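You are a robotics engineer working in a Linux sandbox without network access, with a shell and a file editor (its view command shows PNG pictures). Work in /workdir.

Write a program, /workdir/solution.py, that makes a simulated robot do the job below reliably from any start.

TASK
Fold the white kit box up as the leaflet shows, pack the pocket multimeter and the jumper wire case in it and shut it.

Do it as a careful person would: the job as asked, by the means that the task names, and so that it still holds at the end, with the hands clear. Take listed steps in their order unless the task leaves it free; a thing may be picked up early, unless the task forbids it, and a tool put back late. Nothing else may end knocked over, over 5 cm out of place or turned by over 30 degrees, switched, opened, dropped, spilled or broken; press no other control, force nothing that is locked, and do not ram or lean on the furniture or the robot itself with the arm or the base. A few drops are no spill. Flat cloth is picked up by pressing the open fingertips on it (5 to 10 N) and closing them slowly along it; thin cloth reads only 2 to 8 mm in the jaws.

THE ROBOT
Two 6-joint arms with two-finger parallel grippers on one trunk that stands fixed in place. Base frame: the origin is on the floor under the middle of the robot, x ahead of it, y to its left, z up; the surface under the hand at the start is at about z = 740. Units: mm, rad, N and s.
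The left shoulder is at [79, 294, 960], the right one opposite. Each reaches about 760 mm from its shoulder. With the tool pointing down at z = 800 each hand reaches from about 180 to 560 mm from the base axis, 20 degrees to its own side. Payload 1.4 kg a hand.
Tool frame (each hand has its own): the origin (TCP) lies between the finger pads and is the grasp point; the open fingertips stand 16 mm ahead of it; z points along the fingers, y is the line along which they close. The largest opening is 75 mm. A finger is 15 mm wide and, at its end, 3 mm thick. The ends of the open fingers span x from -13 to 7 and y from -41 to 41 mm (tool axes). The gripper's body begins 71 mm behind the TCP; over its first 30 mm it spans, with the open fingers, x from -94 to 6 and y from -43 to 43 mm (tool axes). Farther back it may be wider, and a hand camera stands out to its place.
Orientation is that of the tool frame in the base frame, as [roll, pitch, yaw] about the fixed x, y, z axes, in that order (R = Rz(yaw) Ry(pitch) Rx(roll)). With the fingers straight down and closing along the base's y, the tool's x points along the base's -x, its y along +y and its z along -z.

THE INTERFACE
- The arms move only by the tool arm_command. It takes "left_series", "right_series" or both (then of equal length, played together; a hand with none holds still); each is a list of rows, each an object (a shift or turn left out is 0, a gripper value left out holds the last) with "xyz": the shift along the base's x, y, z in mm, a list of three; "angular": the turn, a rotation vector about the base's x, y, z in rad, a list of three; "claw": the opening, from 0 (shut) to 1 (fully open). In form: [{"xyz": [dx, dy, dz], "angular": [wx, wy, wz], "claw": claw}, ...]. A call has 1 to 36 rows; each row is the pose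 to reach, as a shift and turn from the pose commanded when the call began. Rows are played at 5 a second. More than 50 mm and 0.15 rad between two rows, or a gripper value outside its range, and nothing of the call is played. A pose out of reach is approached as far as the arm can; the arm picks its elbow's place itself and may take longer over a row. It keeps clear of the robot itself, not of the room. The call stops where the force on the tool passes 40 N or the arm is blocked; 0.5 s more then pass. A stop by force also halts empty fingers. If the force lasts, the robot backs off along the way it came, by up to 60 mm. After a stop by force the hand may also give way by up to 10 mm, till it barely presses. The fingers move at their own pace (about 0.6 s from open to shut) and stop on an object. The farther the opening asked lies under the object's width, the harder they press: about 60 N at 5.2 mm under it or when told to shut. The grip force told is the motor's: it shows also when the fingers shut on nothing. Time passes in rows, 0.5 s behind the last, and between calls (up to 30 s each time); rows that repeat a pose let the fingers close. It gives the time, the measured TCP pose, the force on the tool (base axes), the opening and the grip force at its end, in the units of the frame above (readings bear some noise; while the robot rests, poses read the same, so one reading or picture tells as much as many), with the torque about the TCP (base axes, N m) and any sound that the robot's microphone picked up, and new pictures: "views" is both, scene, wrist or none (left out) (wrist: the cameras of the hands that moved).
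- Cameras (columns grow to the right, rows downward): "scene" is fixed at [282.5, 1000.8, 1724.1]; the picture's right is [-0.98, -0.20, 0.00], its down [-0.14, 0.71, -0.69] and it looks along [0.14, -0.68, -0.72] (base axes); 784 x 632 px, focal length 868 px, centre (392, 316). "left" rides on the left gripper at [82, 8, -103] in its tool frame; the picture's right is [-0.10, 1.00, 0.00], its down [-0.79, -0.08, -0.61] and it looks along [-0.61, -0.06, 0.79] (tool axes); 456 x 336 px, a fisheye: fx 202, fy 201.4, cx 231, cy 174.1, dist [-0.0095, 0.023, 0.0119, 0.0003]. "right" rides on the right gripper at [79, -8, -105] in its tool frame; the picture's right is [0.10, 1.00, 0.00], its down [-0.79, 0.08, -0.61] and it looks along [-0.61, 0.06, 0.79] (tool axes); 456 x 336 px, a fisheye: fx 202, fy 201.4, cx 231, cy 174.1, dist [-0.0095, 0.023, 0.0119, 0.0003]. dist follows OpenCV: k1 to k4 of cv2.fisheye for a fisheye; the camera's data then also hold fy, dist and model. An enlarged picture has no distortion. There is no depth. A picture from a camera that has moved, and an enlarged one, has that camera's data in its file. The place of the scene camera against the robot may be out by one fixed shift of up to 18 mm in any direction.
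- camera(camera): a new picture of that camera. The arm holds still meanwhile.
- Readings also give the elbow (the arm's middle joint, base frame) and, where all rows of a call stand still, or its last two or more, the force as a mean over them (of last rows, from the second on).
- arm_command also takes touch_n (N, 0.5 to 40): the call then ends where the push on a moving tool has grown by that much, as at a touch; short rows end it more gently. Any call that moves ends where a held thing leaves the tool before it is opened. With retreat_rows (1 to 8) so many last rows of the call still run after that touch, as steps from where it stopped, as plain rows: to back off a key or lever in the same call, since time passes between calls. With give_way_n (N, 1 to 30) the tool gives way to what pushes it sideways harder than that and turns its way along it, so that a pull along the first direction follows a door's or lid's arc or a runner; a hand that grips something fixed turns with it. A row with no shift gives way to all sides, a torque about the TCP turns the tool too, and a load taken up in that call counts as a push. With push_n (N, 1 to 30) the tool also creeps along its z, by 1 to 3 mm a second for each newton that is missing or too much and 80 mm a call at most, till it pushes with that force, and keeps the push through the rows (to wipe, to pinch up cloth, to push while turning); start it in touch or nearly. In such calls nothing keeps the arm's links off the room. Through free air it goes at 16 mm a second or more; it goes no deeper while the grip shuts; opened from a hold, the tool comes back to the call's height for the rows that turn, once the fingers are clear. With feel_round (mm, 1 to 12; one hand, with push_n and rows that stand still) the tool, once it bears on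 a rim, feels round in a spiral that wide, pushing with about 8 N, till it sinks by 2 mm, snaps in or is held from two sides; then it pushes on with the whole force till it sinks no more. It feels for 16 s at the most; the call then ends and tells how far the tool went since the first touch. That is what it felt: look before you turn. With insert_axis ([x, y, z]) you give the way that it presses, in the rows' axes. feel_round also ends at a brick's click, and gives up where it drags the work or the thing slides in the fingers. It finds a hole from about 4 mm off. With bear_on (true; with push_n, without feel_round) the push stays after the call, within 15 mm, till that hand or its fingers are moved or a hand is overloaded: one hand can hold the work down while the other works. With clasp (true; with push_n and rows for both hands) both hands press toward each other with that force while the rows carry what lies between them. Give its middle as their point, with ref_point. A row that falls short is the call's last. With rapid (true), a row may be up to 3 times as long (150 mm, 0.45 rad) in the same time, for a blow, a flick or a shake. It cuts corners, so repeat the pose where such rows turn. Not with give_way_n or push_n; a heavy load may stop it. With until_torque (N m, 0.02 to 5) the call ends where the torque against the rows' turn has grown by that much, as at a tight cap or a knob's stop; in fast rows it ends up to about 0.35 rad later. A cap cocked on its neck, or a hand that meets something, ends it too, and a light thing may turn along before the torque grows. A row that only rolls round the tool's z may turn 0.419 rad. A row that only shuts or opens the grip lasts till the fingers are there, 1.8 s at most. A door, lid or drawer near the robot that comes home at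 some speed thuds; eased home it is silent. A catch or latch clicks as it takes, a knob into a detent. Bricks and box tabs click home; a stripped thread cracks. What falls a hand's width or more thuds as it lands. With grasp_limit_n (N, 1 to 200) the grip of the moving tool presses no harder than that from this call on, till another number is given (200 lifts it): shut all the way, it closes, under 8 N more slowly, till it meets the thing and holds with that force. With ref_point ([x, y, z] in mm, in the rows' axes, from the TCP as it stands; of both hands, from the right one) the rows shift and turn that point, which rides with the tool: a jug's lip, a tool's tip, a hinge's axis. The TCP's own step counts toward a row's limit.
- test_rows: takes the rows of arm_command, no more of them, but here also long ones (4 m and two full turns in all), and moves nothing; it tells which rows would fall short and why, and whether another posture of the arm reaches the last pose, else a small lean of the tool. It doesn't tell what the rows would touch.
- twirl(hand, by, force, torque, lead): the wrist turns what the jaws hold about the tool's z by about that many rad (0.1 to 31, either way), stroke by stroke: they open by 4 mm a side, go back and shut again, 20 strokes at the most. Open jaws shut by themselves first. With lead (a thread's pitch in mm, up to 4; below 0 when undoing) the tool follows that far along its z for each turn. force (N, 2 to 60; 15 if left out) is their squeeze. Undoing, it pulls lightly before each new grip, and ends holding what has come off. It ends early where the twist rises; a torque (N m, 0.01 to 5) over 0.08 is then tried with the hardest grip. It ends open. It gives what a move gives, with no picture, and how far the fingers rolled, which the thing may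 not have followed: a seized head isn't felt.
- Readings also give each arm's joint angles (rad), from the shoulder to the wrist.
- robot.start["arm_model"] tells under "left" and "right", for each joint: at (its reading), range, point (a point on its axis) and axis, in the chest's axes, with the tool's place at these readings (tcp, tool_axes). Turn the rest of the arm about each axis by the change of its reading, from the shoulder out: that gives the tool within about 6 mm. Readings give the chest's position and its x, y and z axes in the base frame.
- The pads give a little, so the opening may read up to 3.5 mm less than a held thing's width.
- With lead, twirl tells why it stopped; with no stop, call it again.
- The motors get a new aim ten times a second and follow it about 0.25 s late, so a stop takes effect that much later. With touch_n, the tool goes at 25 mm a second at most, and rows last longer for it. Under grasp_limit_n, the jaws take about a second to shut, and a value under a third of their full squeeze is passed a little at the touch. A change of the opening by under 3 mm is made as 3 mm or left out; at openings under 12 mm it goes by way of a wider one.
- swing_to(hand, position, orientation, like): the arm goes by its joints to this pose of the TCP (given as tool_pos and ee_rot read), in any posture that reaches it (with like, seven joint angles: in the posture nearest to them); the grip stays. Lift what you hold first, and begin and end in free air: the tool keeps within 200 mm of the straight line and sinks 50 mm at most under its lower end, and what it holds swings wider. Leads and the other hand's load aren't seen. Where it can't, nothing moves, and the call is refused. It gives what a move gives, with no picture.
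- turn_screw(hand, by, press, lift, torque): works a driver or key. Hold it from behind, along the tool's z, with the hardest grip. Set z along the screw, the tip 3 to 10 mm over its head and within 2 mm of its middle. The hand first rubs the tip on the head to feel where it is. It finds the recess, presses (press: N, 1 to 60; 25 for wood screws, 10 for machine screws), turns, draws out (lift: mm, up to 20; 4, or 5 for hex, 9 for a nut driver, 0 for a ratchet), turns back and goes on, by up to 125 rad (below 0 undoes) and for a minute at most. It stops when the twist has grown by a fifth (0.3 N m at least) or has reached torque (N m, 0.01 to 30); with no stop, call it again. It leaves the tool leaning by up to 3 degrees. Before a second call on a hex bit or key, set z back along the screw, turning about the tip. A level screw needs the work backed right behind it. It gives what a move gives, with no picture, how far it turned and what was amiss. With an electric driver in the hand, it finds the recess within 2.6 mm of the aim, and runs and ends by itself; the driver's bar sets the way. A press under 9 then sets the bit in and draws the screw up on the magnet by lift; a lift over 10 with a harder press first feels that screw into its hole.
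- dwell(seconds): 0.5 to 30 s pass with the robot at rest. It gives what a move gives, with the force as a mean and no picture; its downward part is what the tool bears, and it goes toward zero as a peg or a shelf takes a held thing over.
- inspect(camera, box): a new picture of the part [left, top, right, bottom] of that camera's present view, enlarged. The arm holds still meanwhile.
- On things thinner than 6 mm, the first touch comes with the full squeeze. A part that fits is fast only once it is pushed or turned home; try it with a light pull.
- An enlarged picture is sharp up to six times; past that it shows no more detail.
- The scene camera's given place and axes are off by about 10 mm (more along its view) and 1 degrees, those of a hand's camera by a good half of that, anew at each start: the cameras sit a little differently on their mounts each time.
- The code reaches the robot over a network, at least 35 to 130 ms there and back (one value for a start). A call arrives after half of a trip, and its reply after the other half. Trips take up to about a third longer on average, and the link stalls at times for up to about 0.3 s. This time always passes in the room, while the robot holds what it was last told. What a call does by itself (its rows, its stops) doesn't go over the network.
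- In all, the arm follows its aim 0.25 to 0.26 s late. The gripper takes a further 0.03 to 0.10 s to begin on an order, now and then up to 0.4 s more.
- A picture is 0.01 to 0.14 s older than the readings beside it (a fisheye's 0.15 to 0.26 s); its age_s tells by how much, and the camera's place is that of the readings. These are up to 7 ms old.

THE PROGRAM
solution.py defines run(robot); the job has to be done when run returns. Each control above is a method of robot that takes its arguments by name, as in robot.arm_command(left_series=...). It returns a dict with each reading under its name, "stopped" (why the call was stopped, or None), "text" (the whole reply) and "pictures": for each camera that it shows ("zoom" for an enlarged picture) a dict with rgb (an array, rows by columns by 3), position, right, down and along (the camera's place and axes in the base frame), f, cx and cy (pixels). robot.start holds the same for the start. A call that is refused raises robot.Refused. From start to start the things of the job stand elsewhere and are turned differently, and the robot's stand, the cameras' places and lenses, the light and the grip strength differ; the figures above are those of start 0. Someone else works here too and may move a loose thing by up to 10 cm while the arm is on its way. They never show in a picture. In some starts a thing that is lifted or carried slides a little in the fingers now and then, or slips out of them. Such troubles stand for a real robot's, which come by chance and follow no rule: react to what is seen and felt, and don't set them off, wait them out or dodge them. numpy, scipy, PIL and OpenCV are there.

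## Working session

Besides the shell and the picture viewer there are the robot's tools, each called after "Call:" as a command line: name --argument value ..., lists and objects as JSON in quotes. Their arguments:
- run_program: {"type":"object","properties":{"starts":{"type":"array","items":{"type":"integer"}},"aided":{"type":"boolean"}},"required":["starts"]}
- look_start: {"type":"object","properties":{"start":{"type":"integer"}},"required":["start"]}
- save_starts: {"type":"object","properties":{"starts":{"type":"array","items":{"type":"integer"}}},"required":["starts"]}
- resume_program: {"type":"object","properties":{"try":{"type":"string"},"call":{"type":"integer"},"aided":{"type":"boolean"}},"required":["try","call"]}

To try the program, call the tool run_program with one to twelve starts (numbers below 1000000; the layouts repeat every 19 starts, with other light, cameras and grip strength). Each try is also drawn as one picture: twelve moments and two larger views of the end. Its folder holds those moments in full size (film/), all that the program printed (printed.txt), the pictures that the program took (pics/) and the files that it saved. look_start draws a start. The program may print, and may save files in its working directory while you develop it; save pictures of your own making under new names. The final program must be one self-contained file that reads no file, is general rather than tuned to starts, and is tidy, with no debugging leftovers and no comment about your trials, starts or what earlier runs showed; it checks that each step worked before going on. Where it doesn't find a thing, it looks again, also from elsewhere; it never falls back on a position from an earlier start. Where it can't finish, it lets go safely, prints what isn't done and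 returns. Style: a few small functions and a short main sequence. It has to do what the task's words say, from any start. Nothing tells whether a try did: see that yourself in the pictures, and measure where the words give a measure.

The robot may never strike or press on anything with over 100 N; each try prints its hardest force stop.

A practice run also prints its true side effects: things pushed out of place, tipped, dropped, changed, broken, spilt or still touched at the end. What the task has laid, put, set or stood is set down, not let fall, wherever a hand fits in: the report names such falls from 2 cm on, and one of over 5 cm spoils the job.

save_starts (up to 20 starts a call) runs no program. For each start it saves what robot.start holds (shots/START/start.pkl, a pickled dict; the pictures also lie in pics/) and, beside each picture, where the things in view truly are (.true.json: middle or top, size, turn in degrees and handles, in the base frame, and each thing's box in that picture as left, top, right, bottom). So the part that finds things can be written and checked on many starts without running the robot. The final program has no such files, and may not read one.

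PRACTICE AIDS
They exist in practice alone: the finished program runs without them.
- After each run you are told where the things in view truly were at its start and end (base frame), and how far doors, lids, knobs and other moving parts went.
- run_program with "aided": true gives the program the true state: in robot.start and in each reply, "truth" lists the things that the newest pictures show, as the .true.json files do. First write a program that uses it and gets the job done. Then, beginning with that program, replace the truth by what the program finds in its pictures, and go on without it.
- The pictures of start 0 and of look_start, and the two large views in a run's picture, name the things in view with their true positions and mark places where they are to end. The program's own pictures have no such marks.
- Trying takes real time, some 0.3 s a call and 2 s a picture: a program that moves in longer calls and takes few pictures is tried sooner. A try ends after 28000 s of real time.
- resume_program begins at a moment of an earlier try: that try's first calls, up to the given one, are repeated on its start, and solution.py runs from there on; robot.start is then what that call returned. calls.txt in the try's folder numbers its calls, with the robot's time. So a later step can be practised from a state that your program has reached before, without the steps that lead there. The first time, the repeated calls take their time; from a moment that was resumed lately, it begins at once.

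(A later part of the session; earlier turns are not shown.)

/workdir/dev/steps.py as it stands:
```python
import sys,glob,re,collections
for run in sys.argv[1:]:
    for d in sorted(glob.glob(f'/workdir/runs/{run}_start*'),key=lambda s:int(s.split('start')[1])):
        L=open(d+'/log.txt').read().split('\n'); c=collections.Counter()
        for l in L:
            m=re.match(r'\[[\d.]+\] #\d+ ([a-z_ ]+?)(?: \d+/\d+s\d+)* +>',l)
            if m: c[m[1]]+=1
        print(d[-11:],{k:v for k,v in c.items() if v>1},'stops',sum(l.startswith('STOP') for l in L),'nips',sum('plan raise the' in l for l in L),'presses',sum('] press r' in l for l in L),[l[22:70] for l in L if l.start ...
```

Call:
run_program --starts '[57,58,59,60,61,62,63,64,67,71,74,79]' --aided true

```text
start 57: the program ran to its end; ended at 1435 s after 752 calls; force stops 2, the hardest at 40 N; side effects: none; picture: runs/096_start57/film.png
truly, at the start (base frame, mm): white kit box middle [355.0, 145.0, 741.0], turned 22.0 degrees; pocket multimeter middle [308.0, -149.0, 751.0], turned 38.0 degrees; white kit box inside top [354.0, 147.0, 743.0], turned 22.0 degrees; jumper wire case middle [461.0, -93.0, 749.0], turned -78.0 degrees; white kit box back wall middle [315.0, 243.0, 741.0], turned to -0.0 degrees (shut 90.0, open 0.0); white kit box right side middle [466.0, 191.0, 741.0], turned to 0.0 degrees (shut 90.0, open 0.0); white kit box right back ear middle [426.0, 288.0, 741.0], turned to 0.0 degrees (shut 90.0, open 0.0); white kit box left side middle [244.0, 100.0, 741.0], turned to 0.0 degrees (shut 90.0, open 0.0); white kit box left back ear middle [204.0, 197.0, 741.0], turned to 0.0 degrees (shut 90.0, open 0.0); white kit box front wall middle [395.0,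 48.0, 741.0], turned to -0.0 degrees (shut 90.0, open 0.0); white kit box lid middle [277.0, 335.0, 741.0], turned to -0.0 degrees (shut 90.0, open 0.0); white kit box wall top middle [405.0, 23.0, 741.0], turned to -0.0 degrees (shut 90.0, open 0.0); white kit box right lid wing middle [377.0, 380.0, 741.0], turned to 0.0 degrees (shut 90.0, open 0.0); white kit box right front ear middle [507.0, 92.0, 741.0], turned to -0.0 degrees (shut 90.0, open 0.0); white kit box left lid wing middle [174.0, 296.0, 741.0], turned to 0.0 degrees (shut 90.0, open 0.0); white kit box left front ear middle [284.0, 0.0, 741.0], turned to -0.0 degrees (shut 90.0, open 0.0)
truly, at the end (base frame, mm): white kit box middle [384.0, 45.0, 741.0], turned -1.0 degrees; jumper wire case middle [343.0, 49.0, 752.0], turned -1.0 degrees; white kit box lid flap middle [385.0, 107.0, 943.0], turned to -14.9 degrees (shut 90.0, open 0.0); white kit box lid middle [386.0, 132.0, 851.0], turned to 57.1 degrees (shut 90.0, open 0.0); white kit box left lid wing middle [297.0, 116.0, 848.0], turned to 102.5 degrees (shut 90.0, open 0.0); white kit box back wall middle [386.0, 141.0, 760.0], turned to 51.0 degrees (shut 90.0, open 0.0); white kit box left back ear middle [316.0, 125.0, 765.0], turned to 87.6 degrees (shut 90.0, open 0.0)
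truly, parts that move: white kit box back wall turns from 90 (shut) to 0 (open) degrees: -0 at the start, -0.6 to 90.5 on the way, 51 at the end; white kit box right side turns from 90 (shut) to 0 (open) degrees: 0 at the start, 0 to 150.5 on the way, 89.4 at the end; white kit box right back ear turns from 90 (shut) to 0 (open) degrees: 0 at the start, -36.2 to 149.7 on the way, 87.8 at the end; white kit box left side turns from 90 (shut) to 0 (open) degrees: 0 at the start, 0 to 150.3 on the way, 90.2 at the end; white kit box left back ear turns from 90 (shut) to 0 (open) degrees: 0 at the start, -35.7 to 148.7 on the way, 87.6 at the end; white kit box front wall turns from 90 (shut) to 0 (open) degrees: -0 at the start, -0.3 to 90.7 on the way, 89.6 at the end; white kit box lid turns from 90 (shut) to 0 (open) degrees: -0 at the start, -0.8 to 92.8 on the way, 57.1 at the end; white kit box wall top turns from 90 (shut) to 0 (open) degrees: -0 at the start, -0 to 80.3 on the way, 77.2 at the end
Stopped, as the box is not to be seen. Not done: shutting it

start 58: the program ran to its end; ended at 1451 s after 721 calls; force stops 0; side effects: none; picture: runs/096_start58/film.png
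truly, at the start (base frame, mm): white kit box middle [266.0, 37.0, 741.0], turned -2.0 degrees; pocket multimeter middle [323.0, -246.0, 751.0], turned -104.0 degrees; white kit box inside top [266.0, 39.0, 743.0], turned -2.0 degrees; jumper wire case middle [484.0, -216.0, 749.0], turned -145.0 degrees; white kit box back wall middle [270.0, 143.0, 741.0], turned to -0.0 degrees (shut 90.0, open 0.0); white kit box front wall middle [262.0, -68.0, 741.0], turned to -0.0 degrees (shut 90.0, open 0.0); white kit box right side middle [386.0, 33.0, 741.0], turned to 0.0 degrees (shut 90.0, open 0.0); white kit box left side middle [146.0, 42.0, 741.0], turned to 0.0 degrees (shut 90.0, open 0.0); white kit box wall top middle [261.0, -95.0, 741.0], turned to -0.0 degrees (shut 90.0, open 0.0); white kit box right back ear middle [390.0, 137.0, 741.0], turned to 0.0 degrees (shut 90.0, open 0.0); white kit box inner wall middle [260.0, -121.0, 741.0], turned to 0.0 degrees (shut 90.0, open 0.0); white kit box right front ear middle [381.0, -75.0, 741.0], turned to -0.0 degrees (shut 90.0, open 0.0); white kit box left back ear middle [150.0, 147.0, 741.0], turned to 0.0 degrees (shut 90.0, open 0.0); white kit box left front ear middle [142.0, -65.0, 741.0], turned to -0.0 degrees (shut 90.0, open 0.0); white kit box lid middle [274.0, 242.0, 741.0], turned to 0.0 degrees (shut 90.0, open 0.0); white kit box right lid wing middle [384.0, 241.0, 741.0], turned to 0.0 degrees (shut 90.0, open 0.0)
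truly, at the end (base frame, mm): white kit box middle [383.0, 48.0, 741.0], turned -2.0 degrees; white kit box inside top [383.0, 50.0, 743.0], turned -2.0 degrees; white kit box back wall middle [385.0, 131.0, 765.0], turned to 87.4 degrees (shut 90.0, open 0.0)
truly, parts that move: white kit box back wall turns from 90 (shut) to 0 (open) degrees: -0 at the start, -0.9 to 90.6 on the way, 87.4 at the end; white kit box front wall turns from 90 (shut) to 0 (open) degrees: -0 at the start, -1.5 to 90.7 on the way, 89.5 at the end; white kit box right side turns from 90 (shut) to 0 (open) degrees: 0 at the start, 0 to 147.7 on the way, 90.4 at the end; white kit box left side turns from 90 (shut) to 0 (open) degrees: 0 at the start, 0 to 153.8 on the way, 90.6 at the end; white kit box wall top turns from 90 (shut) to 0 (open) degrees: -0 at the start, -0.7 to 81.8 on the way, 80.2 at the end; white kit box right back ear turns from 90 (shut) to 0 (open) degrees: 0 at the start, -27.3 to 149.5 on the way, 89.4 at the end; white kit box inner wall turns from 90 (shut) to 0 (open) degrees: 0 at the start, 0 to 135.2 on the way, 98.8 at the end; white kit box right front ear turns from 90 (shut) to 0 (open) degrees: -0 at the start, -26.9 to 148.6 on the way, 89.6 at the end
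The box is folded up, packed and shut.

start 59: the program ran to its end; ended at 1398 s after 717 calls; force stops 0; side effects: none; picture: runs/096_start59/film.png
truly, at the start (base frame, mm): white kit box middle [298.0, 143.0, 741.0], turned 2.0 degrees; pocket multimeter middle [252.0, -182.0, 751.0], turned -140.0 degrees; white kit box inside top [298.0, 145.0, 743.0], turned 2.0 degrees; jumper wire case middle [410.0, -170.0, 749.0], turned -52.0 degrees; white kit box right side middle [418.0, 148.0, 741.0], turned to 0.0 degrees (shut 90.0, open 0.0); white kit box inner wall middle [304.0, -15.0, 741.0], turned to 0.0 degrees (shut 90.0, open 0.0); white kit box back wall middle [294.0, 248.0, 741.0], turned to -0.0 degrees (shut 90.0, open 0.0); white kit box right back ear middle [414.0, 253.0, 741.0], turned to 0.0 degrees (shut 90.0, open 0.0); white kit box wall top middle [303.0, 11.0, 741.0], turned to -0.0 degrees (shut 90.0, open 0.0); white kit box front wall middle [302.0, 38.0, 741.0], turned to -0.0 degrees (shut 90.0, open 0.0); white kit box right front ear middle [422.0, 41.0, 741.0], turned to -0.0 degrees (shut 90.0, open 0.0); white kit box left side middle [178.0, 138.0, 741.0], turned to 0.0 degrees (shut 90.0, open 0.0); white kit box lid middle [290.0, 348.0, 741.0], turned to 0.0 degrees (shut 90.0, open 0.0); white kit box left front ear middle [182.0, 31.0, 741.0], turned to -0.0 degrees (shut 90.0, open 0.0); white kit box right lid wing middle [400.0, 356.0, 741.0], turned to 0.0 degrees (shut 90.0, open 0.0); white kit box left back ear middle [174.0, 243.0, 741.0], turned to 0.0 degrees (shut 90.0, open 0.0)
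truly, at the end (base frame, mm): white kit box middle [381.0, 44.0, 741.0], turned -2.0 degrees; white kit box back wall middle [384.0, 127.0, 765.0], turned to 87.5 degrees (shut 90.0, open 0.0)
truly, parts that move: white kit box right side turns from 90 (shut) to 0 (open) degrees: 0 at the start, 0 to 149.6 on the way, 89.6 at the end; white kit box inner wall turns from 90 (shut) to 0 (open) degrees: 0 at the start, 0 to 133.1 on the way, 100.7 at the end; white kit box back wall turns from 90 (shut) to 0 (open) degrees: -0 at the start, -0.9 to 90.5 on the way, 87.5 at the end; white kit box right back ear turns from 90 (shut) to 0 (open) degrees: 0 at the start, -32.9 to 149 on the way, 89.4 at the end; white kit box wall top turns from 90 (shut) to 0 (open) degrees: -0 at the start, -0.3 to 81.2 on the way, 78.2 at the end; white kit box front wall turns from 90 (shut) to 0 (open) degrees: -0 at the start, -2 to 90.7 on the way, 89.5 at the end; white kit box right front ear turns from 90 (shut) to 0 (open) degrees: -0 at the start, -32.4 to 149 on the way, 89.6 at the end; white kit box left side turns from 90 (shut) to 0 (open) degrees: 0 at the start, 0 to 151.2 on the way, 89.6 at the end
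The box is folded up, packed and shut.

start 60: the program ran to its end; ended at 1467 s after 742 calls; force stops 0; side effects: none; picture: runs/096_start60/film.png
truly, at the start (base frame, mm): white kit box middle [498.0, 268.0, 741.0], turned -15.0 degrees; pocket multimeter middle [415.0, -128.0, 751.0], turned -148.0 degrees; white kit box inside top [499.0, 270.0, 743.0], turned -15.0 degrees; jumper wire case middle [549.0, -12.0, 749.0], turned 157.0 degrees; white kit box left front ear middle [355.0, 195.0, 741.0], turned to -0.0 degrees (shut 90.0, open 0.0); white kit box left side middle [382.0, 299.0, 741.0], turned to 0.0 degrees (shut 90.0, open 0.0); white kit box front wall middle [471.0, 166.0, 741.0], turned to -0.0 degrees (shut 90.0, open 0.0); white kit box left back ear middle [409.0, 400.0, 741.0], turned to 0.0 degrees (shut 90.0, open 0.0); white kit box wall top middle [465.0, 140.0, 741.0], turned to -0.0 degrees (shut 90.0, open 0.0); white kit box inner wall middle [458.0, 115.0, 741.0], turned to 0.0 degrees (shut 90.0, open 0.0); white kit box back wall middle [525.0, 370.0, 741.0], turned to -0.0 degrees (shut 90.0, open 0.0); white kit box left lid wing middle [445.0, 498.0, 741.0], turned to 0.0 degrees (shut 90.0, open 0.0); white kit box right front ear middle [587.0, 134.0, 741.0], turned to -0.0 degrees (shut 90.0, open 0.0); white kit box right side middle [614.0, 238.0, 741.0], turned to 0.0 degrees (shut 90.0, open 0.0); white kit box lid middle [550.0, 467.0, 741.0], turned to 0.0 degrees (shut 90.0, open 0.0); white kit box right back ear middle [641.0, 339.0, 741.0], turned to 0.0 degrees (shut 90.0, open 0.0)
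truly, at the end (base frame, mm): white kit box back wall middle [379.0, 126.0, 765.0], turned to 87.5 degrees (shut 90.0, open 0.0)
truly, parts that move: white kit box left front ear turns from 90 (shut) to 0 (open) degrees: -0 at the start, -32.7 to 149.7 on the way, 89.6 at the end; white kit box left side turns from 90 (shut) to 0 (open) degrees: 0 at the start, 0 to 149.7 on the way, 91.1 at the end; white kit box front wall turns from 90 (shut) to 0 (open) degrees: -0 at the start, -4.3 to 90.7 on the way, 89.5 at the end; white kit box left back ear turns from 90 (shut) to 0 (open) degrees: 0 at the start, -33.2 to 149.5 on the way, 89.5 at the end; white kit box wall top turns from 90 (shut) to 0 (open) degrees: -0 at the start, -1.7 to 82.5 on the way, 80.7 at the end; white kit box inner wall turns from 90 (shut) to 0 (open) degrees: 0 at the start, 0 to 138.2 on the way, 98.3 at the end; white kit box back wall turns from 90 (shut) to 0 (open) degrees: -0 at the start, -1.2 to 90.5 on the way, 87.5 at the end; white kit box left lid wing turns from 90 (shut) to 0 (open) degrees: 0 at the start, 0 to 172 on the way, 102.6 at the end
The box is folded up, packed and shut.

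start 61: the program ran to its end; ended at 1378 s after 700 calls; force stops 0; side effects: none; picture: runs/096_start61/film.png
truly, at the start (base frame, mm): white kit box middle [493.0, 102.0, 741.0], turned 22.0 degrees; pocket multimeter middle [454.0, -315.0, 751.0], turned 154.0 degrees; white kit box inside top [492.0, 103.0, 743.0], turned 22.0 degrees; jumper wire case middle [720.0, -138.0, 749.0], turned 144.0 degrees; white kit box lid flap middle [381.0, 381.0, 741.0], turned to 0.0 degrees (shut 90.0, open 0.0); white kit box left lid wing middle [313.0, 255.0, 741.0], turned to 0.0 degrees (shut 90.0, open 0.0); white kit box lid middle [417.0, 292.0, 741.0], turned to 0.0 degrees (shut 90.0, open 0.0); white kit box right lid wing middle [518.0, 336.0, 741.0], turned to 0.0 degrees (shut 90.0, open 0.0); white kit box left back ear middle [342.0, 155.0, 741.0], turned to 0.0 degrees (shut 90.0, open 0.0); white kit box back wall middle [454.0, 200.0, 741.0], turned to -0.0 degrees (shut 90.0, open 0.0); white kit box right back ear middle [565.0, 243.0, 741.0], turned to 0.0 degrees (shut 90.0, open 0.0)
truly, at the end (base frame, mm): white kit box middle [385.0, 39.0, 741.0], turned -4.0 degrees
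truly, parts that move: white kit box lid flap turns from 90 (shut) to 0 (open) degrees: 0 at the start, 0 to 126.9 on the way, 86.9 at the end; white kit box left lid wing turns from 90 (shut) to 0 (open) degrees: 0 at the start, 0 to 172 on the way, 102.7 at the end; white kit box lid turns from 90 (shut) to 0 (open) degrees: 0 at the start, -1.5 to 92.7 on the way, 92.7 at the end; white kit box right lid wing turns from 90 (shut) to 0 (open) degrees: 0 at the start, 0 to 172 on the way, 99.7 at the end; white kit box left back ear turns from 90 (shut) to 0 (open) degrees: 0 at the start, -32.4 to 149.9 on the way, 89.4 at the end; white kit box back wall turns from 90 (shut) to 0 (open) degrees: -0 at the start, -0.9 to 90.6 on the way, 87.4 at the end; white kit box right back ear turns from 90 (shut) to 0 (open) degrees: 0 at the start, -75.6 to 149 on the way, 89.5 at the end; white kit box left side turns from 90 (shut) to 0 (open) degrees: 0 at the start, 0 to 149.4 on the way, 89.4 at the end
The box is folded up, packed and shut.

start 62: the program ran to its end; ended at 1637 s after 831 calls; force stops 0; side effects: none; picture: runs/096_start62/film.png
truly, at the start (base frame, mm): white kit box middle [305.0, 24.0, 741.0], turned 3.0 degrees; pocket multimeter middle [419.0, -316.0, 751.0], turned -54.0 degrees; white kit box inside top [305.0, 26.0, 743.0], turned 3.0 degrees; jumper wire case middle [489.0, -167.0, 749.0], turned -86.0 degrees; white kit box back wall middle [300.0, 129.0, 741.0], turned to -0.0 degrees (shut 90.0, open 0.0); white kit box left side middle [185.0, 19.0, 741.0], turned to 0.0 degrees (shut 90.0, open 0.0); white kit box left back ear middle [181.0, 123.0, 741.0], turned to 0.0 degrees (shut 90.0, open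 0.0); white kit box front wall middle [310.0, -81.0, 741.0], turned to -0.0 degrees (shut 90.0, open 0.0); white kit box right side middle [425.0, 30.0, 741.0], turned to 0.0 degrees (shut 90.0, open 0.0); white kit box left front ear middle [190.0, -89.0, 741.0], turned to -0.0 degrees (shut 90.0, open 0.0); white kit box wall top middle [311.0, -108.0, 741.0], turned to -0.0 degrees (shut 90.0, open 0.0); white kit box right back ear middle [420.0, 134.0, 741.0], turned to 0.0 degrees (shut 90.0, open 0.0); white kit box lid middle [296.0, 229.0, 741.0], turned to 0.0 degrees (shut 90.0, open 0.0); white kit box inner wall middle [312.0, -134.0, 741.0], turned to 0.0 degrees (shut 90.0, open 0.0); white kit box left lid wing middle [186.0, 227.0, 741.0], turned to 0.0 degrees (shut 90.0, open 0.0); white kit box right front ear middle [430.0, -78.0, 741.0], turned to -0.0 degrees (shut 90.0, open 0.0)
truly, at the end (base frame, mm): white kit box back wall middle [384.0, 122.0, 765.0], turned to 87.4 degrees (shut 90.0, open 0.0)
truly, parts that move: white kit box back wall turns from 90 (shut) to 0 (open) degrees: -0 at the start, -1.1 to 90.5 on the way, 87.4 at the end; white kit box left side turns from 90 (shut) to 0 (open) degrees: 0 at the start, 0 to 148.7 on the way, 91 at the end; white kit box left back ear turns from 90 (shut) to 0 (open) degrees: 0 at the start, -29.7 to 149.1 on the way, 89.5 at the end; white kit box front wall turns from 90 (shut) to 0 (open) degrees: -0 at the start, -0.8 to 90.6 on the way, 89.4 at the end; white kit box right side turns from 90 (shut) to 0 (open) degrees: 0 at the start, 0 to 149.3 on the way, 90.2 at the end; white kit box left front ear turns from 90 (shut) to 0 (open) degrees: -0 at the start, -29.1 to 149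 on the way, 89.6 at the end; white kit box wall top turns from 90 (shut) to 0 (open) degrees: -0 at the start, -1.5 to 93.6 on the way, 90.7 at the end; white kit box right back ear turns from 90 (shut) to 0 (open) degrees: 0 at the start, -31.9 to 149.7 on the way, 89.4 at the end
Trying again, as the box is not where it was.
The box is folded up, packed and shut.

start 63: the program ran to its end; ended at 1410 s after 726 calls; force stops 0; side effects: none; picture: runs/096_start63/film.png
truly, at the start (base frame, mm): white kit box middle [284.0, 235.0, 741.0], turned 7.0 degrees; pocket multimeter middle [552.0, -140.0, 751.0], turned 7.0 degrees; white kit box inside top [284.0, 236.0, 743.0], turned 7.0 degrees; jumper wire case middle [320.0, -125.0, 749.0], turned -85.0 degrees; white kit box front wall middle [297.0, 130.0, 741.0], turned to -0.0 degrees (shut 90.0, open 0.0); white kit box wall top middle [300.0, 103.0, 741.0], turned to -0.0 degrees (shut 90.0, open 0.0); white kit box inner wall middle [303.0, 77.0, 741.0], turned to 0.0 degrees (shut 90.0, open 0.0); white kit box right front ear middle [416.0, 142.0, 741.0], turned to -0.0 degrees (shut 90.0, open 0.0); white kit box left front ear middle [178.0, 114.0, 741.0], turned to -0.0 degrees (shut 90.0, open 0.0); white kit box right side middle [403.0, 249.0, 741.0], turned to 0.0 degrees (shut 90.0, open 0.0); white kit box left side middle [165.0, 220.0, 741.0], turned to 0.0 degrees (shut 90.0, open 0.0); white kit box back wall middle [271.0, 339.0, 741.0], turned to -0.0 degrees (shut 90.0, open 0.0); white kit box right back ear middle [390.0, 353.0, 741.0], turned to 0.0 degrees (shut 90.0, open 0.0); white kit box left back ear middle [152.0, 324.0, 741.0], turned to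 0.0 degrees (shut 90.0, open 0.0); white kit box lid middle [259.0, 438.0, 741.0], turned to 0.0 degrees (shut 90.0, open 0.0); white kit box right lid wing middle [368.0, 455.0, 741.0], turned to 0.0 degrees (shut 90.0, open 0.0)
truly, at the end (base frame, mm): white kit box back wall middle [391.0, 137.0, 765.0], turned to 87.4 degrees (shut 90.0, open 0.0)
truly, parts that move: white kit box front wall turns from 90 (shut) to 0 (open) degrees: -0 at the start, -2.6 to 90.7 on the way, 89.5 at the end; white kit box wall top turns from 90 (shut) to 0 (open) degrees: -0 at the start, -1.3 to 80.3 on the way, 77.4 at the end; white kit box inner wall turns from 90 (shut) to 0 (open) degrees: 0 at the start, 0 to 129.2 on the way, 101.5 at the end; white kit box right front ear turns from 90 (shut) to 0 (open) degrees: -0 at the start, -29.7 to 148.2 on the way, 89.6 at the end; white kit box left front ear turns from 90 (shut) to 0 (open) degrees: -0 at the start, -71.3 to 149.1 on the way, 89.6 at the end; white kit box right side turns from 90 (shut) to 0 (open) degrees: 0 at the start, 0 to 148.8 on the way, 89.6 at the end; white kit box left side turns from 90 (shut) to 0 (open) degrees: 0 at the start, 0 to 158.7 on the way, 91.2 at the end; white kit box back wall turns from 90 (shut) to 0 (open) degrees: -0 at the start, -0.6 to 90.5 on the way, 87.4 at the end
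Trying again, as the jaws missed the jumper wire case.
The box is folded up, packed and shut.

start 64: the program ran to its end; ended at 1374 s after 697 calls; force stops 1, the hardest at 40 N; side effects: jumper wire case was let fall 5 cm into its place; picture: runs/096_start64/film.png
truly, at the start (base frame, mm): white kit box middle [277.0, 149.0, 741.0], turned 8.0 degrees; pocket multimeter middle [248.0, -201.0, 751.0], turned -151.0 degrees; white kit box inside top [276.0, 151.0, 743.0], turned 8.0 degrees; jumper wire case middle [556.0, -142.0, 749.0], turned 11.0 degrees; white kit box front wall middle [292.0, 45.0, 741.0], turned to -0.0 degrees (shut 90.0, open 0.0); white kit box right side middle [396.0, 167.0, 741.0], turned to 0.0 degrees (shut 90.0, open 0.0); white kit box back wall middle [262.0, 254.0, 741.0], turned to -0.0 degrees (shut 90.0, open 0.0); white kit box wall top middle [296.0, 19.0, 741.0], turned to -0.0 degrees (shut 90.0, open 0.0); white kit box left side middle [158.0, 132.0, 741.0], turned to 0.0 degrees (shut 90.0, open 0.0); white kit box right front ear middle [411.0, 60.0, 741.0], turned to -0.0 degrees (shut 90.0, open 0.0); white kit box inner wall middle [299.0, -7.0, 741.0], turned to 0.0 degrees (shut 90.0, open 0.0); white kit box right back ear middle [380.0, 270.0, 741.0], turned to 0.0 degrees (shut 90.0, open 0.0); white kit box left front ear middle [173.0, 26.0, 741.0], turned to -0.0 degrees (shut 90.0, open 0.0); white kit box left back ear middle [143.0, 236.0, 741.0], turned to 0.0 degrees (shut 90.0, open 0.0); white kit box lid middle [247.0, 353.0, 741.0], turned to 0.0 degrees (shut 90.0, open 0.0); white kit box right lid wing middle [356.0, 371.0, 741.0], turned to 0.0 degrees (shut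 90.0, open 0.0)
truly, at the end (base frame, mm): white kit box middle [383.0, 57.0, 741.0], turned 1.0 degrees; pocket multimeter middle [424.0, 59.0, 754.0], turned 2.0 degrees; white kit box inside top [383.0, 59.0, 743.0], turned 1.0 degrees; jumper wire case middle [446.0, -50.0, 763.0], turned 91.0 degrees; white kit box lid flap middle [378.0, 323.0, 834.0], turned to 75.0 degrees (shut 90.0, open 0.0); white kit box left lid wing middle [291.0, 249.0, 804.0], turned to 102.8 degrees (shut 90.0, open 0.0); white kit box lid middle [379.0, 254.0, 786.0], turned to 0.6 degrees (shut 90.0, open 0.0); white kit box right lid wing middle [467.0, 252.0, 804.0], turned to 102.3 degrees (shut 90.0, open 0.0); white kit box back wall middle [381.0, 161.0, 750.0], turned to 21.0 degrees (shut 90.0, open 0.0); white kit box left back ear middle [312.0, 135.0, 764.0], turned to 87.9 degrees (shut 90.0, open 0.0)
truly, parts that move: white kit box front wall turns from 90 (shut) to 0 (open) degrees: -0 at the start, -3.7 to 90.7 on the way, 89.5 at the end; white kit box right side turns from 90 (shut) to 0 (open) degrees: 0 at the start, 0 to 148.7 on the way, 88.9 at the end; white kit box back wall turns from 90 (shut) to 0 (open) degrees: -0 at the start, -1 to 54.9 on the way, 21 at the end; white kit box wall top turns from 90 (shut) to 0 (open) degrees: -0 at the start, -0.3 to 80.5 on the way, 78 at the end; white kit box left side turns from 90 (shut) to 0 (open) degrees: 0 at the start, 0 to 159.9 on the way, 91.3 at the end; white kit box right front ear turns from 90 (shut) to 0 (open) degrees: -0 at the start, -29.3 to 134.1 on the way, 89.6 at the end; white kit box inner wall turns from 90 (shut) to 0 (open) degrees: 0 at the start, 0 to 125.7 on the way,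 101 at the end; white kit box right back ear turns from 90 (shut) to 0 (open) degrees: 0 at the start, -29.8 to 149 on the way, 86.7 at the end
Trying again, as no room to fold the right front ear.
Trying again, as the jumper wire case slipped out.
Stopped, as the jumper wire case is not to be seen. Not done: packing it, shutting it

start 67: the program ran to its end; ended at 1479 s after 737 calls; force stops 0; side effects: none; picture: runs/096_start67/film.png
truly, at the start (base frame, mm): white kit box middle [316.0, 71.0, 741.0], turned 11.0 degrees; pocket multimeter middle [384.0, -183.0, 751.0], turned -14.0 degrees; white kit box inside top [316.0, 72.0, 743.0], turned 11.0 degrees; jumper wire case middle [508.0, -180.0, 749.0], turned -176.0 degrees; white kit box back wall middle [296.0, 174.0, 741.0], turned to -0.0 degrees (shut 90.0, open 0.0); white kit box inner wall middle [346.0, -85.0, 741.0], turned to 0.0 degrees (shut 90.0, open 0.0); white kit box right side middle [434.0, 93.0, 741.0], turned to 0.0 degrees (shut 90.0, open 0.0); white kit box right back ear middle [414.0, 196.0, 741.0], turned to 0.0 degrees (shut 90.0, open 0.0); white kit box left side middle [198.0, 48.0, 741.0], turned to 0.0 degrees (shut 90.0, open 0.0); white kit box left back ear middle [179.0, 151.0, 741.0], turned to 0.0 degrees (shut 90.0, open 0.0); white kit box wall top middle [341.0, -59.0, 741.0], turned to -0.0 degrees (shut 90.0, open 0.0); white kit box front wall middle [336.0, -33.0, 741.0], turned to -0.0 degrees (shut 90.0, open 0.0); white kit box lid middle [277.0, 272.0, 741.0], turned to 0.0 degrees (shut 90.0, open 0.0); white kit box right front ear middle [455.0, -12.0, 741.0], turned to -0.0 degrees (shut 90.0, open 0.0); white kit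 box left front ear middle [219.0, -58.0, 741.0], turned to -0.0 degrees (shut 90.0, open 0.0); white kit box right lid wing middle [385.0, 296.0, 741.0], turned to 0.0 degrees (shut 90.0, open 0.0)
truly, at the end (base frame, mm): white kit box middle [385.0, 46.0, 741.0], turned 0.0 degrees; white kit box inside top [385.0, 48.0, 743.0], turned 0.0 degrees; white kit box back wall middle [385.0, 129.0, 765.0], turned to 87.5 degrees (shut 90.0, open 0.0)
truly, parts that move: white kit box back wall turns from 90 (shut) to 0 (open) degrees: -0 at the start, -0.6 to 90.5 on the way, 87.5 at the end; white kit box inner wall turns from 90 (shut) to 0 (open) degrees: 0 at the start, -0.1 to 129.2 on the way, 101.4 at the end; white kit box right side turns from 90 (shut) to 0 (open) degrees: 0 at the start, 0 to 148.9 on the way, 89.6 at the end; white kit box right back ear turns from 90 (shut) to 0 (open) degrees: 0 at the start, -30.3 to 149.7 on the way, 89.4 at the end; white kit box left side turns from 90 (shut) to 0 (open) degrees: 0 at the start, 0 to 146.4 on the way, 89.6 at the end; white kit box left back ear turns from 90 (shut) to 0 (open) degrees: 0 at the start, -23.7 to 148.9 on the way, 89.4 at the end; white kit box wall top turns from 90 (shut) to 0 (open) degrees: -0 at the start, -0.5 to 80.4 on the way, 77.5 at the end; white kit box front wall turns from 90 (shut) to 0 (open) degrees: -0 at the start, -0.3 to 90.6 on the way, 89.5 at the end
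The box is folded up, packed and shut.

start 71: the program ran to its end; ended at 1472 s after 746 calls; force stops 0; side effects: none; picture: runs/096_start71/film.png
truly, at the start (base frame, mm): white kit box middle [322.0, 163.0, 741.0], turned 22.0 degrees; pocket multimeter middle [340.0, -173.0, 751.0], turned 18.0 degrees; white kit box inside top [322.0, 165.0, 743.0], turned 22.0 degrees; jumper wire case middle [517.0, -74.0, 749.0], turned -178.0 degrees; white kit box right side middle [433.0, 209.0, 741.0], turned to 0.0 degrees (shut 90.0, open 0.0); white kit box back wall middle [282.0, 261.0, 741.0], turned to -0.0 degrees (shut 90.0, open 0.0); white kit box right back ear middle [393.0, 306.0, 741.0], turned to 0.0 degrees (shut 90.0, open 0.0); white kit box front wall middle [363.0, 66.0, 741.0], turned to -0.0 degrees (shut 90.0, open 0.0); white kit box right front ear middle [474.0, 110.0, 741.0], turned to -0.0 degrees (shut 90.0, open 0.0); white kit box wall top middle [373.0, 41.0, 741.0], turned to -0.0 degrees (shut 90.0, open 0.0); white kit box left side middle [211.0, 117.0, 741.0], turned to 0.0 degrees (shut 90.0, open 0.0); white kit box left back ear middle [172.0, 214.0, 741.0], turned to 0.0 degrees (shut 90.0, open 0.0); white kit box inner wall middle [383.0, 17.0, 741.0], turned to 0.0 degrees (shut 90.0, open 0.0); white kit box lid middle [244.0, 353.0, 741.0], turned to 0.0 degrees (shut 90.0, open 0.0); white kit box left front ear middle [253.0, 18.0, 741.0], turned to -0.0 degrees (shut 90.0, open 0.0); leaflet middle [614.0, 230.0, 873.0], turned -97.0 degrees
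truly, at the end (base frame, mm): white kit box back wall middle [373.0, 133.0, 765.0], turned to 87.4 degrees (shut 90.0, open 0.0); leaflet middle [614.0, 230.0, 873.0], turned -97.0 degrees
truly, parts that move: white kit box right side turns from 90 (shut) to 0 (open) degrees: 0 at the start, 0 to 159.1 on the way, 90.6 at the end; white kit box back wall turns from 90 (shut) to 0 (open) degrees: -0 at the start, -0.7 to 90.5 on the way, 87.4 at the end; white kit box right back ear turns from 90 (shut) to 0 (open) degrees: 0 at the start, -72.9 to 149.5 on the way, 89.4 at the end; white kit box front wall turns from 90 (shut) to 0 (open) degrees: -0 at the start, -2.3 to 90.7 on the way, 89.5 at the end; white kit box right front ear turns from 90 (shut) to 0 (open) degrees: -0 at the start, -73 to 148.3 on the way, 89.6 at the end; white kit box wall top turns from 90 (shut) to 0 (open) degrees: -0 at the start, -1.4 to 83.3 on the way, 81.6 at the end; white kit box left side turns from 90 (shut) to 0 (open) degrees: 0 at the start, 0 to 149.1 on the way, 90.3 at the end; white kit box left back ear turns from 90 (shut) to 0 (open) degrees: 0 at the start, -31.2 to 148.7 on the way, 89.4 at the end
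The box is folded up, packed and shut.

start 74: the program ran to its end; ended at 1364 s after 682 calls; force stops 0; side effects: none; picture: runs/096_start74/film.png
truly, at the start (base frame, mm): white kit box middle [331.0, 142.0, 741.0], turned 9.0 degrees; pocket multimeter middle [457.0, -237.0, 751.0], turned 149.0 degrees; white kit box inside top [331.0, 144.0, 743.0], turned 9.0 degrees; jumper wire case middle [509.0, -82.0, 749.0], turned -50.0 degrees; white kit box back wall middle [315.0, 246.0, 741.0], turned to -0.0 degrees (shut 90.0, open 0.0); white kit box right side middle [450.0, 161.0, 741.0], turned to 0.0 degrees (shut 90.0, open 0.0); white kit box right back ear middle [433.0, 265.0, 741.0], turned to 0.0 degrees (shut 90.0, open 0.0); white kit box front wall middle [348.0, 38.0, 741.0], turned to -0.0 degrees (shut 90.0, open 0.0); white kit box left side middle [213.0, 123.0, 741.0], turned to 0.0 degrees (shut 90.0, open 0.0); white kit box left back ear middle [196.0, 227.0, 741.0], turned to 0.0 degrees (shut 90.0, open 0.0); white kit box wall top middle [352.0, 12.0, 741.0], turned to -0.0 degrees (shut 90.0, open 0.0); white kit box right front ear middle [467.0, 55.0, 741.0], turned to -0.0 degrees (shut 90.0, open 0.0); white kit box lid middle [299.0, 345.0, 741.0], turned to 0.0 degrees (shut 90.0, open 0.0); white kit box right lid wing middle [407.0, 366.0, 741.0], turned to 0.0 degrees (shut 90.0, open 0.0); white kit box inner wall middle [357.0, -14.0, 741.0], turned to 0.0 degrees (shut 90.0, open 0.0); white kit box left front ear middle [230.0, 17.0, 741.0], turned to -0.0 degrees (shut 90.0, open 0.0)
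truly, at the end (base frame, mm): white kit box back wall middle [383.0, 136.0, 765.0], turned to 87.5 degrees (shut 90.0, open 0.0)
truly, parts that move: white kit box back wall turns from 90 (shut) to 0 (open) degrees: -0 at the start, -0.6 to 90.5 on the way, 87.5 at the end; white kit box right side turns from 90 (shut) to 0 (open) degrees: 0 at the start, 0 to 149.3 on the way, 89.6 at the end; white kit box right back ear turns from 90 (shut) to 0 (open) degrees: 0 at the start, -31.9 to 149.1 on the way, 89.4 at the end; white kit box front wall turns from 90 (shut) to 0 (open) degrees: -0 at the start, -0.3 to 90.6 on the way, 89.5 at the end; white kit box left side turns from 90 (shut) to 0 (open) degrees: 0 at the start, 0 to 148.9 on the way, 89.6 at the end; white kit box left back ear turns from 90 (shut) to 0 (open) degrees: 0 at the start, -30.6 to 149.5 on the way, 89.4 at the end; white kit box wall top turns from 90 (shut) to 0 (open) degrees: -0 at the start, -1.6 to 82.7 on the way, 81.3 at the end; white kit box right front ear turns from 90 (shut) to 0 (open) degrees: -0 at the start, -31.4 to 149.4 on the way, 89.6 at the end
The box is folded up, packed and shut.

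start 79: the program ran to its end; ended at 1457 s after 738 calls; force stops 0; side effects: none; picture: runs/096_start79/film.png
truly, at the start (base frame, mm): white kit box middle [498.0, 268.0, 741.0], turned -15.0 degrees; pocket multimeter middle [415.0, -128.0, 751.0], turned -148.0 degrees; white kit box inside top [499.0, 270.0, 743.0], turned -15.0 degrees; jumper wire case middle [549.0, -12.0, 749.0], turned 157.0 degrees; white kit box left back ear middle [409.0, 400.0, 741.0], turned to 0.0 degrees (shut 90.0, open 0.0); white kit box left lid wing middle [445.0, 498.0, 741.0], turned to 0.0 degrees (shut 90.0, open 0.0); white kit box left side middle [382.0, 299.0, 741.0], turned to 0.0 degrees (shut 90.0, open 0.0); white kit box lid middle [550.0, 467.0, 741.0], turned to 0.0 degrees (shut 90.0, open 0.0); white kit box back wall middle [525.0, 370.0, 741.0], turned to -0.0 degrees (shut 90.0, open 0.0); white kit box left front ear middle [355.0, 195.0, 741.0], turned to -0.0 degrees (shut 90.0, open 0.0); white kit box lid flap middle [575.0, 559.0, 741.0], turned to 0.0 degrees (shut 90.0, open 0.0)
truly, at the end (base frame, mm): white kit box back wall middle [379.0, 129.0, 765.0], turned to 87.4 degrees (shut 90.0, open 0.0)
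truly, parts that move: white kit box left back ear turns from 90 (shut) to 0 (open) degrees: 0 at the start, -28.3 to 149.7 on the way, 89.4 at the end; white kit box left lid wing turns from 90 (shut) to 0 (open) degrees: 0 at the start, 0 to 172 on the way, 102.4 at the end; white kit box left side turns from 90 (shut) to 0 (open) degrees: 0 at the start, 0 to 148.4 on the way, 89.6 at the end; white kit box lid turns from 90 (shut) to 0 (open) degrees: 0 at the start, -2.4 to 94.4 on the way, 93.6 at the end; white kit box back wall turns from 90 (shut) to 0 (open) degrees: -0 at the start, -0.7 to 90.5 on the way, 87.4 at the end; white kit box left front ear turns from 90 (shut) to 0 (open) degrees: -0 at the start, -27.9 to 150.1 on the way, 89.6 at the end; white kit box lid flap turns from 90 (shut) to 0 (open) degrees: 0 at the start, 0 to 127.9 on the way, 86.1 at the end; white kit box front wall turns from 90 (shut) to 0 (open) degrees: -0 at the start, -4.6 to 90.6 on the way, 89.5 at the end
The box is folded up, packed and shut.
```

```bash
cd /workdir; python dev/steps.py 096; ls runs | tail -20; wc -l src/*.py
```

```text
096_start57 {} stops 2 nips 8 presses 1 []
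096_start58 {'carried': 2, 'raise_front front wall': 2} stops 0 nips 9 presses 1 []
096_start59 {} stops 0 nips 8 presses 3 []
096_start60 {'carried': 3} stops 0 nips 8 presses 1 []
096_start61 {'carried': 3} stops 1 nips 8 presses 1 []
096_start62 {'carried': 3, 'lock_front front wall': 3} stops 0 nips 8 presses 10 [' the box is not where it was.']
096_start63 {'pack jumper wire case': 2} stops 1 nips 8 presses 1 [' the jaws missed the jumper wire case.']
096_start64 {'fold_ear right front ear': 3, 'fold_ear left front ear': 2} stops 2 nips 8 presses 1 [' no room to fold the right front ear.', ' the jumper wire case slipped out.']
096_start67 {'carried': 2} stops 1 nips 8 presses 1 []
096_start71 {'carried': 2} stops 2 nips 8 presses 1 []
096_start74 {} stops 0 nips 8 presses 1 []
096_start79 {'carried': 3} stops 0 nips 8 presses 1 []
095_start47
095_start49
095_start50
095_start51
095_start52
095_start53
095_start54
095_start56
096_start57
096_start58
096_start59
096_start60
096_start61
096_start62
096_start63
096_start64
096_start67
096_start71
096_start74
096_start79
  322 src/a_geometry.py
  296 src/b_motion.py
  463 src/c_vision.py
  569 src/d_folding.py
  196 src/e_packing.py
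  165 src/f_job.py
 2011 total
```

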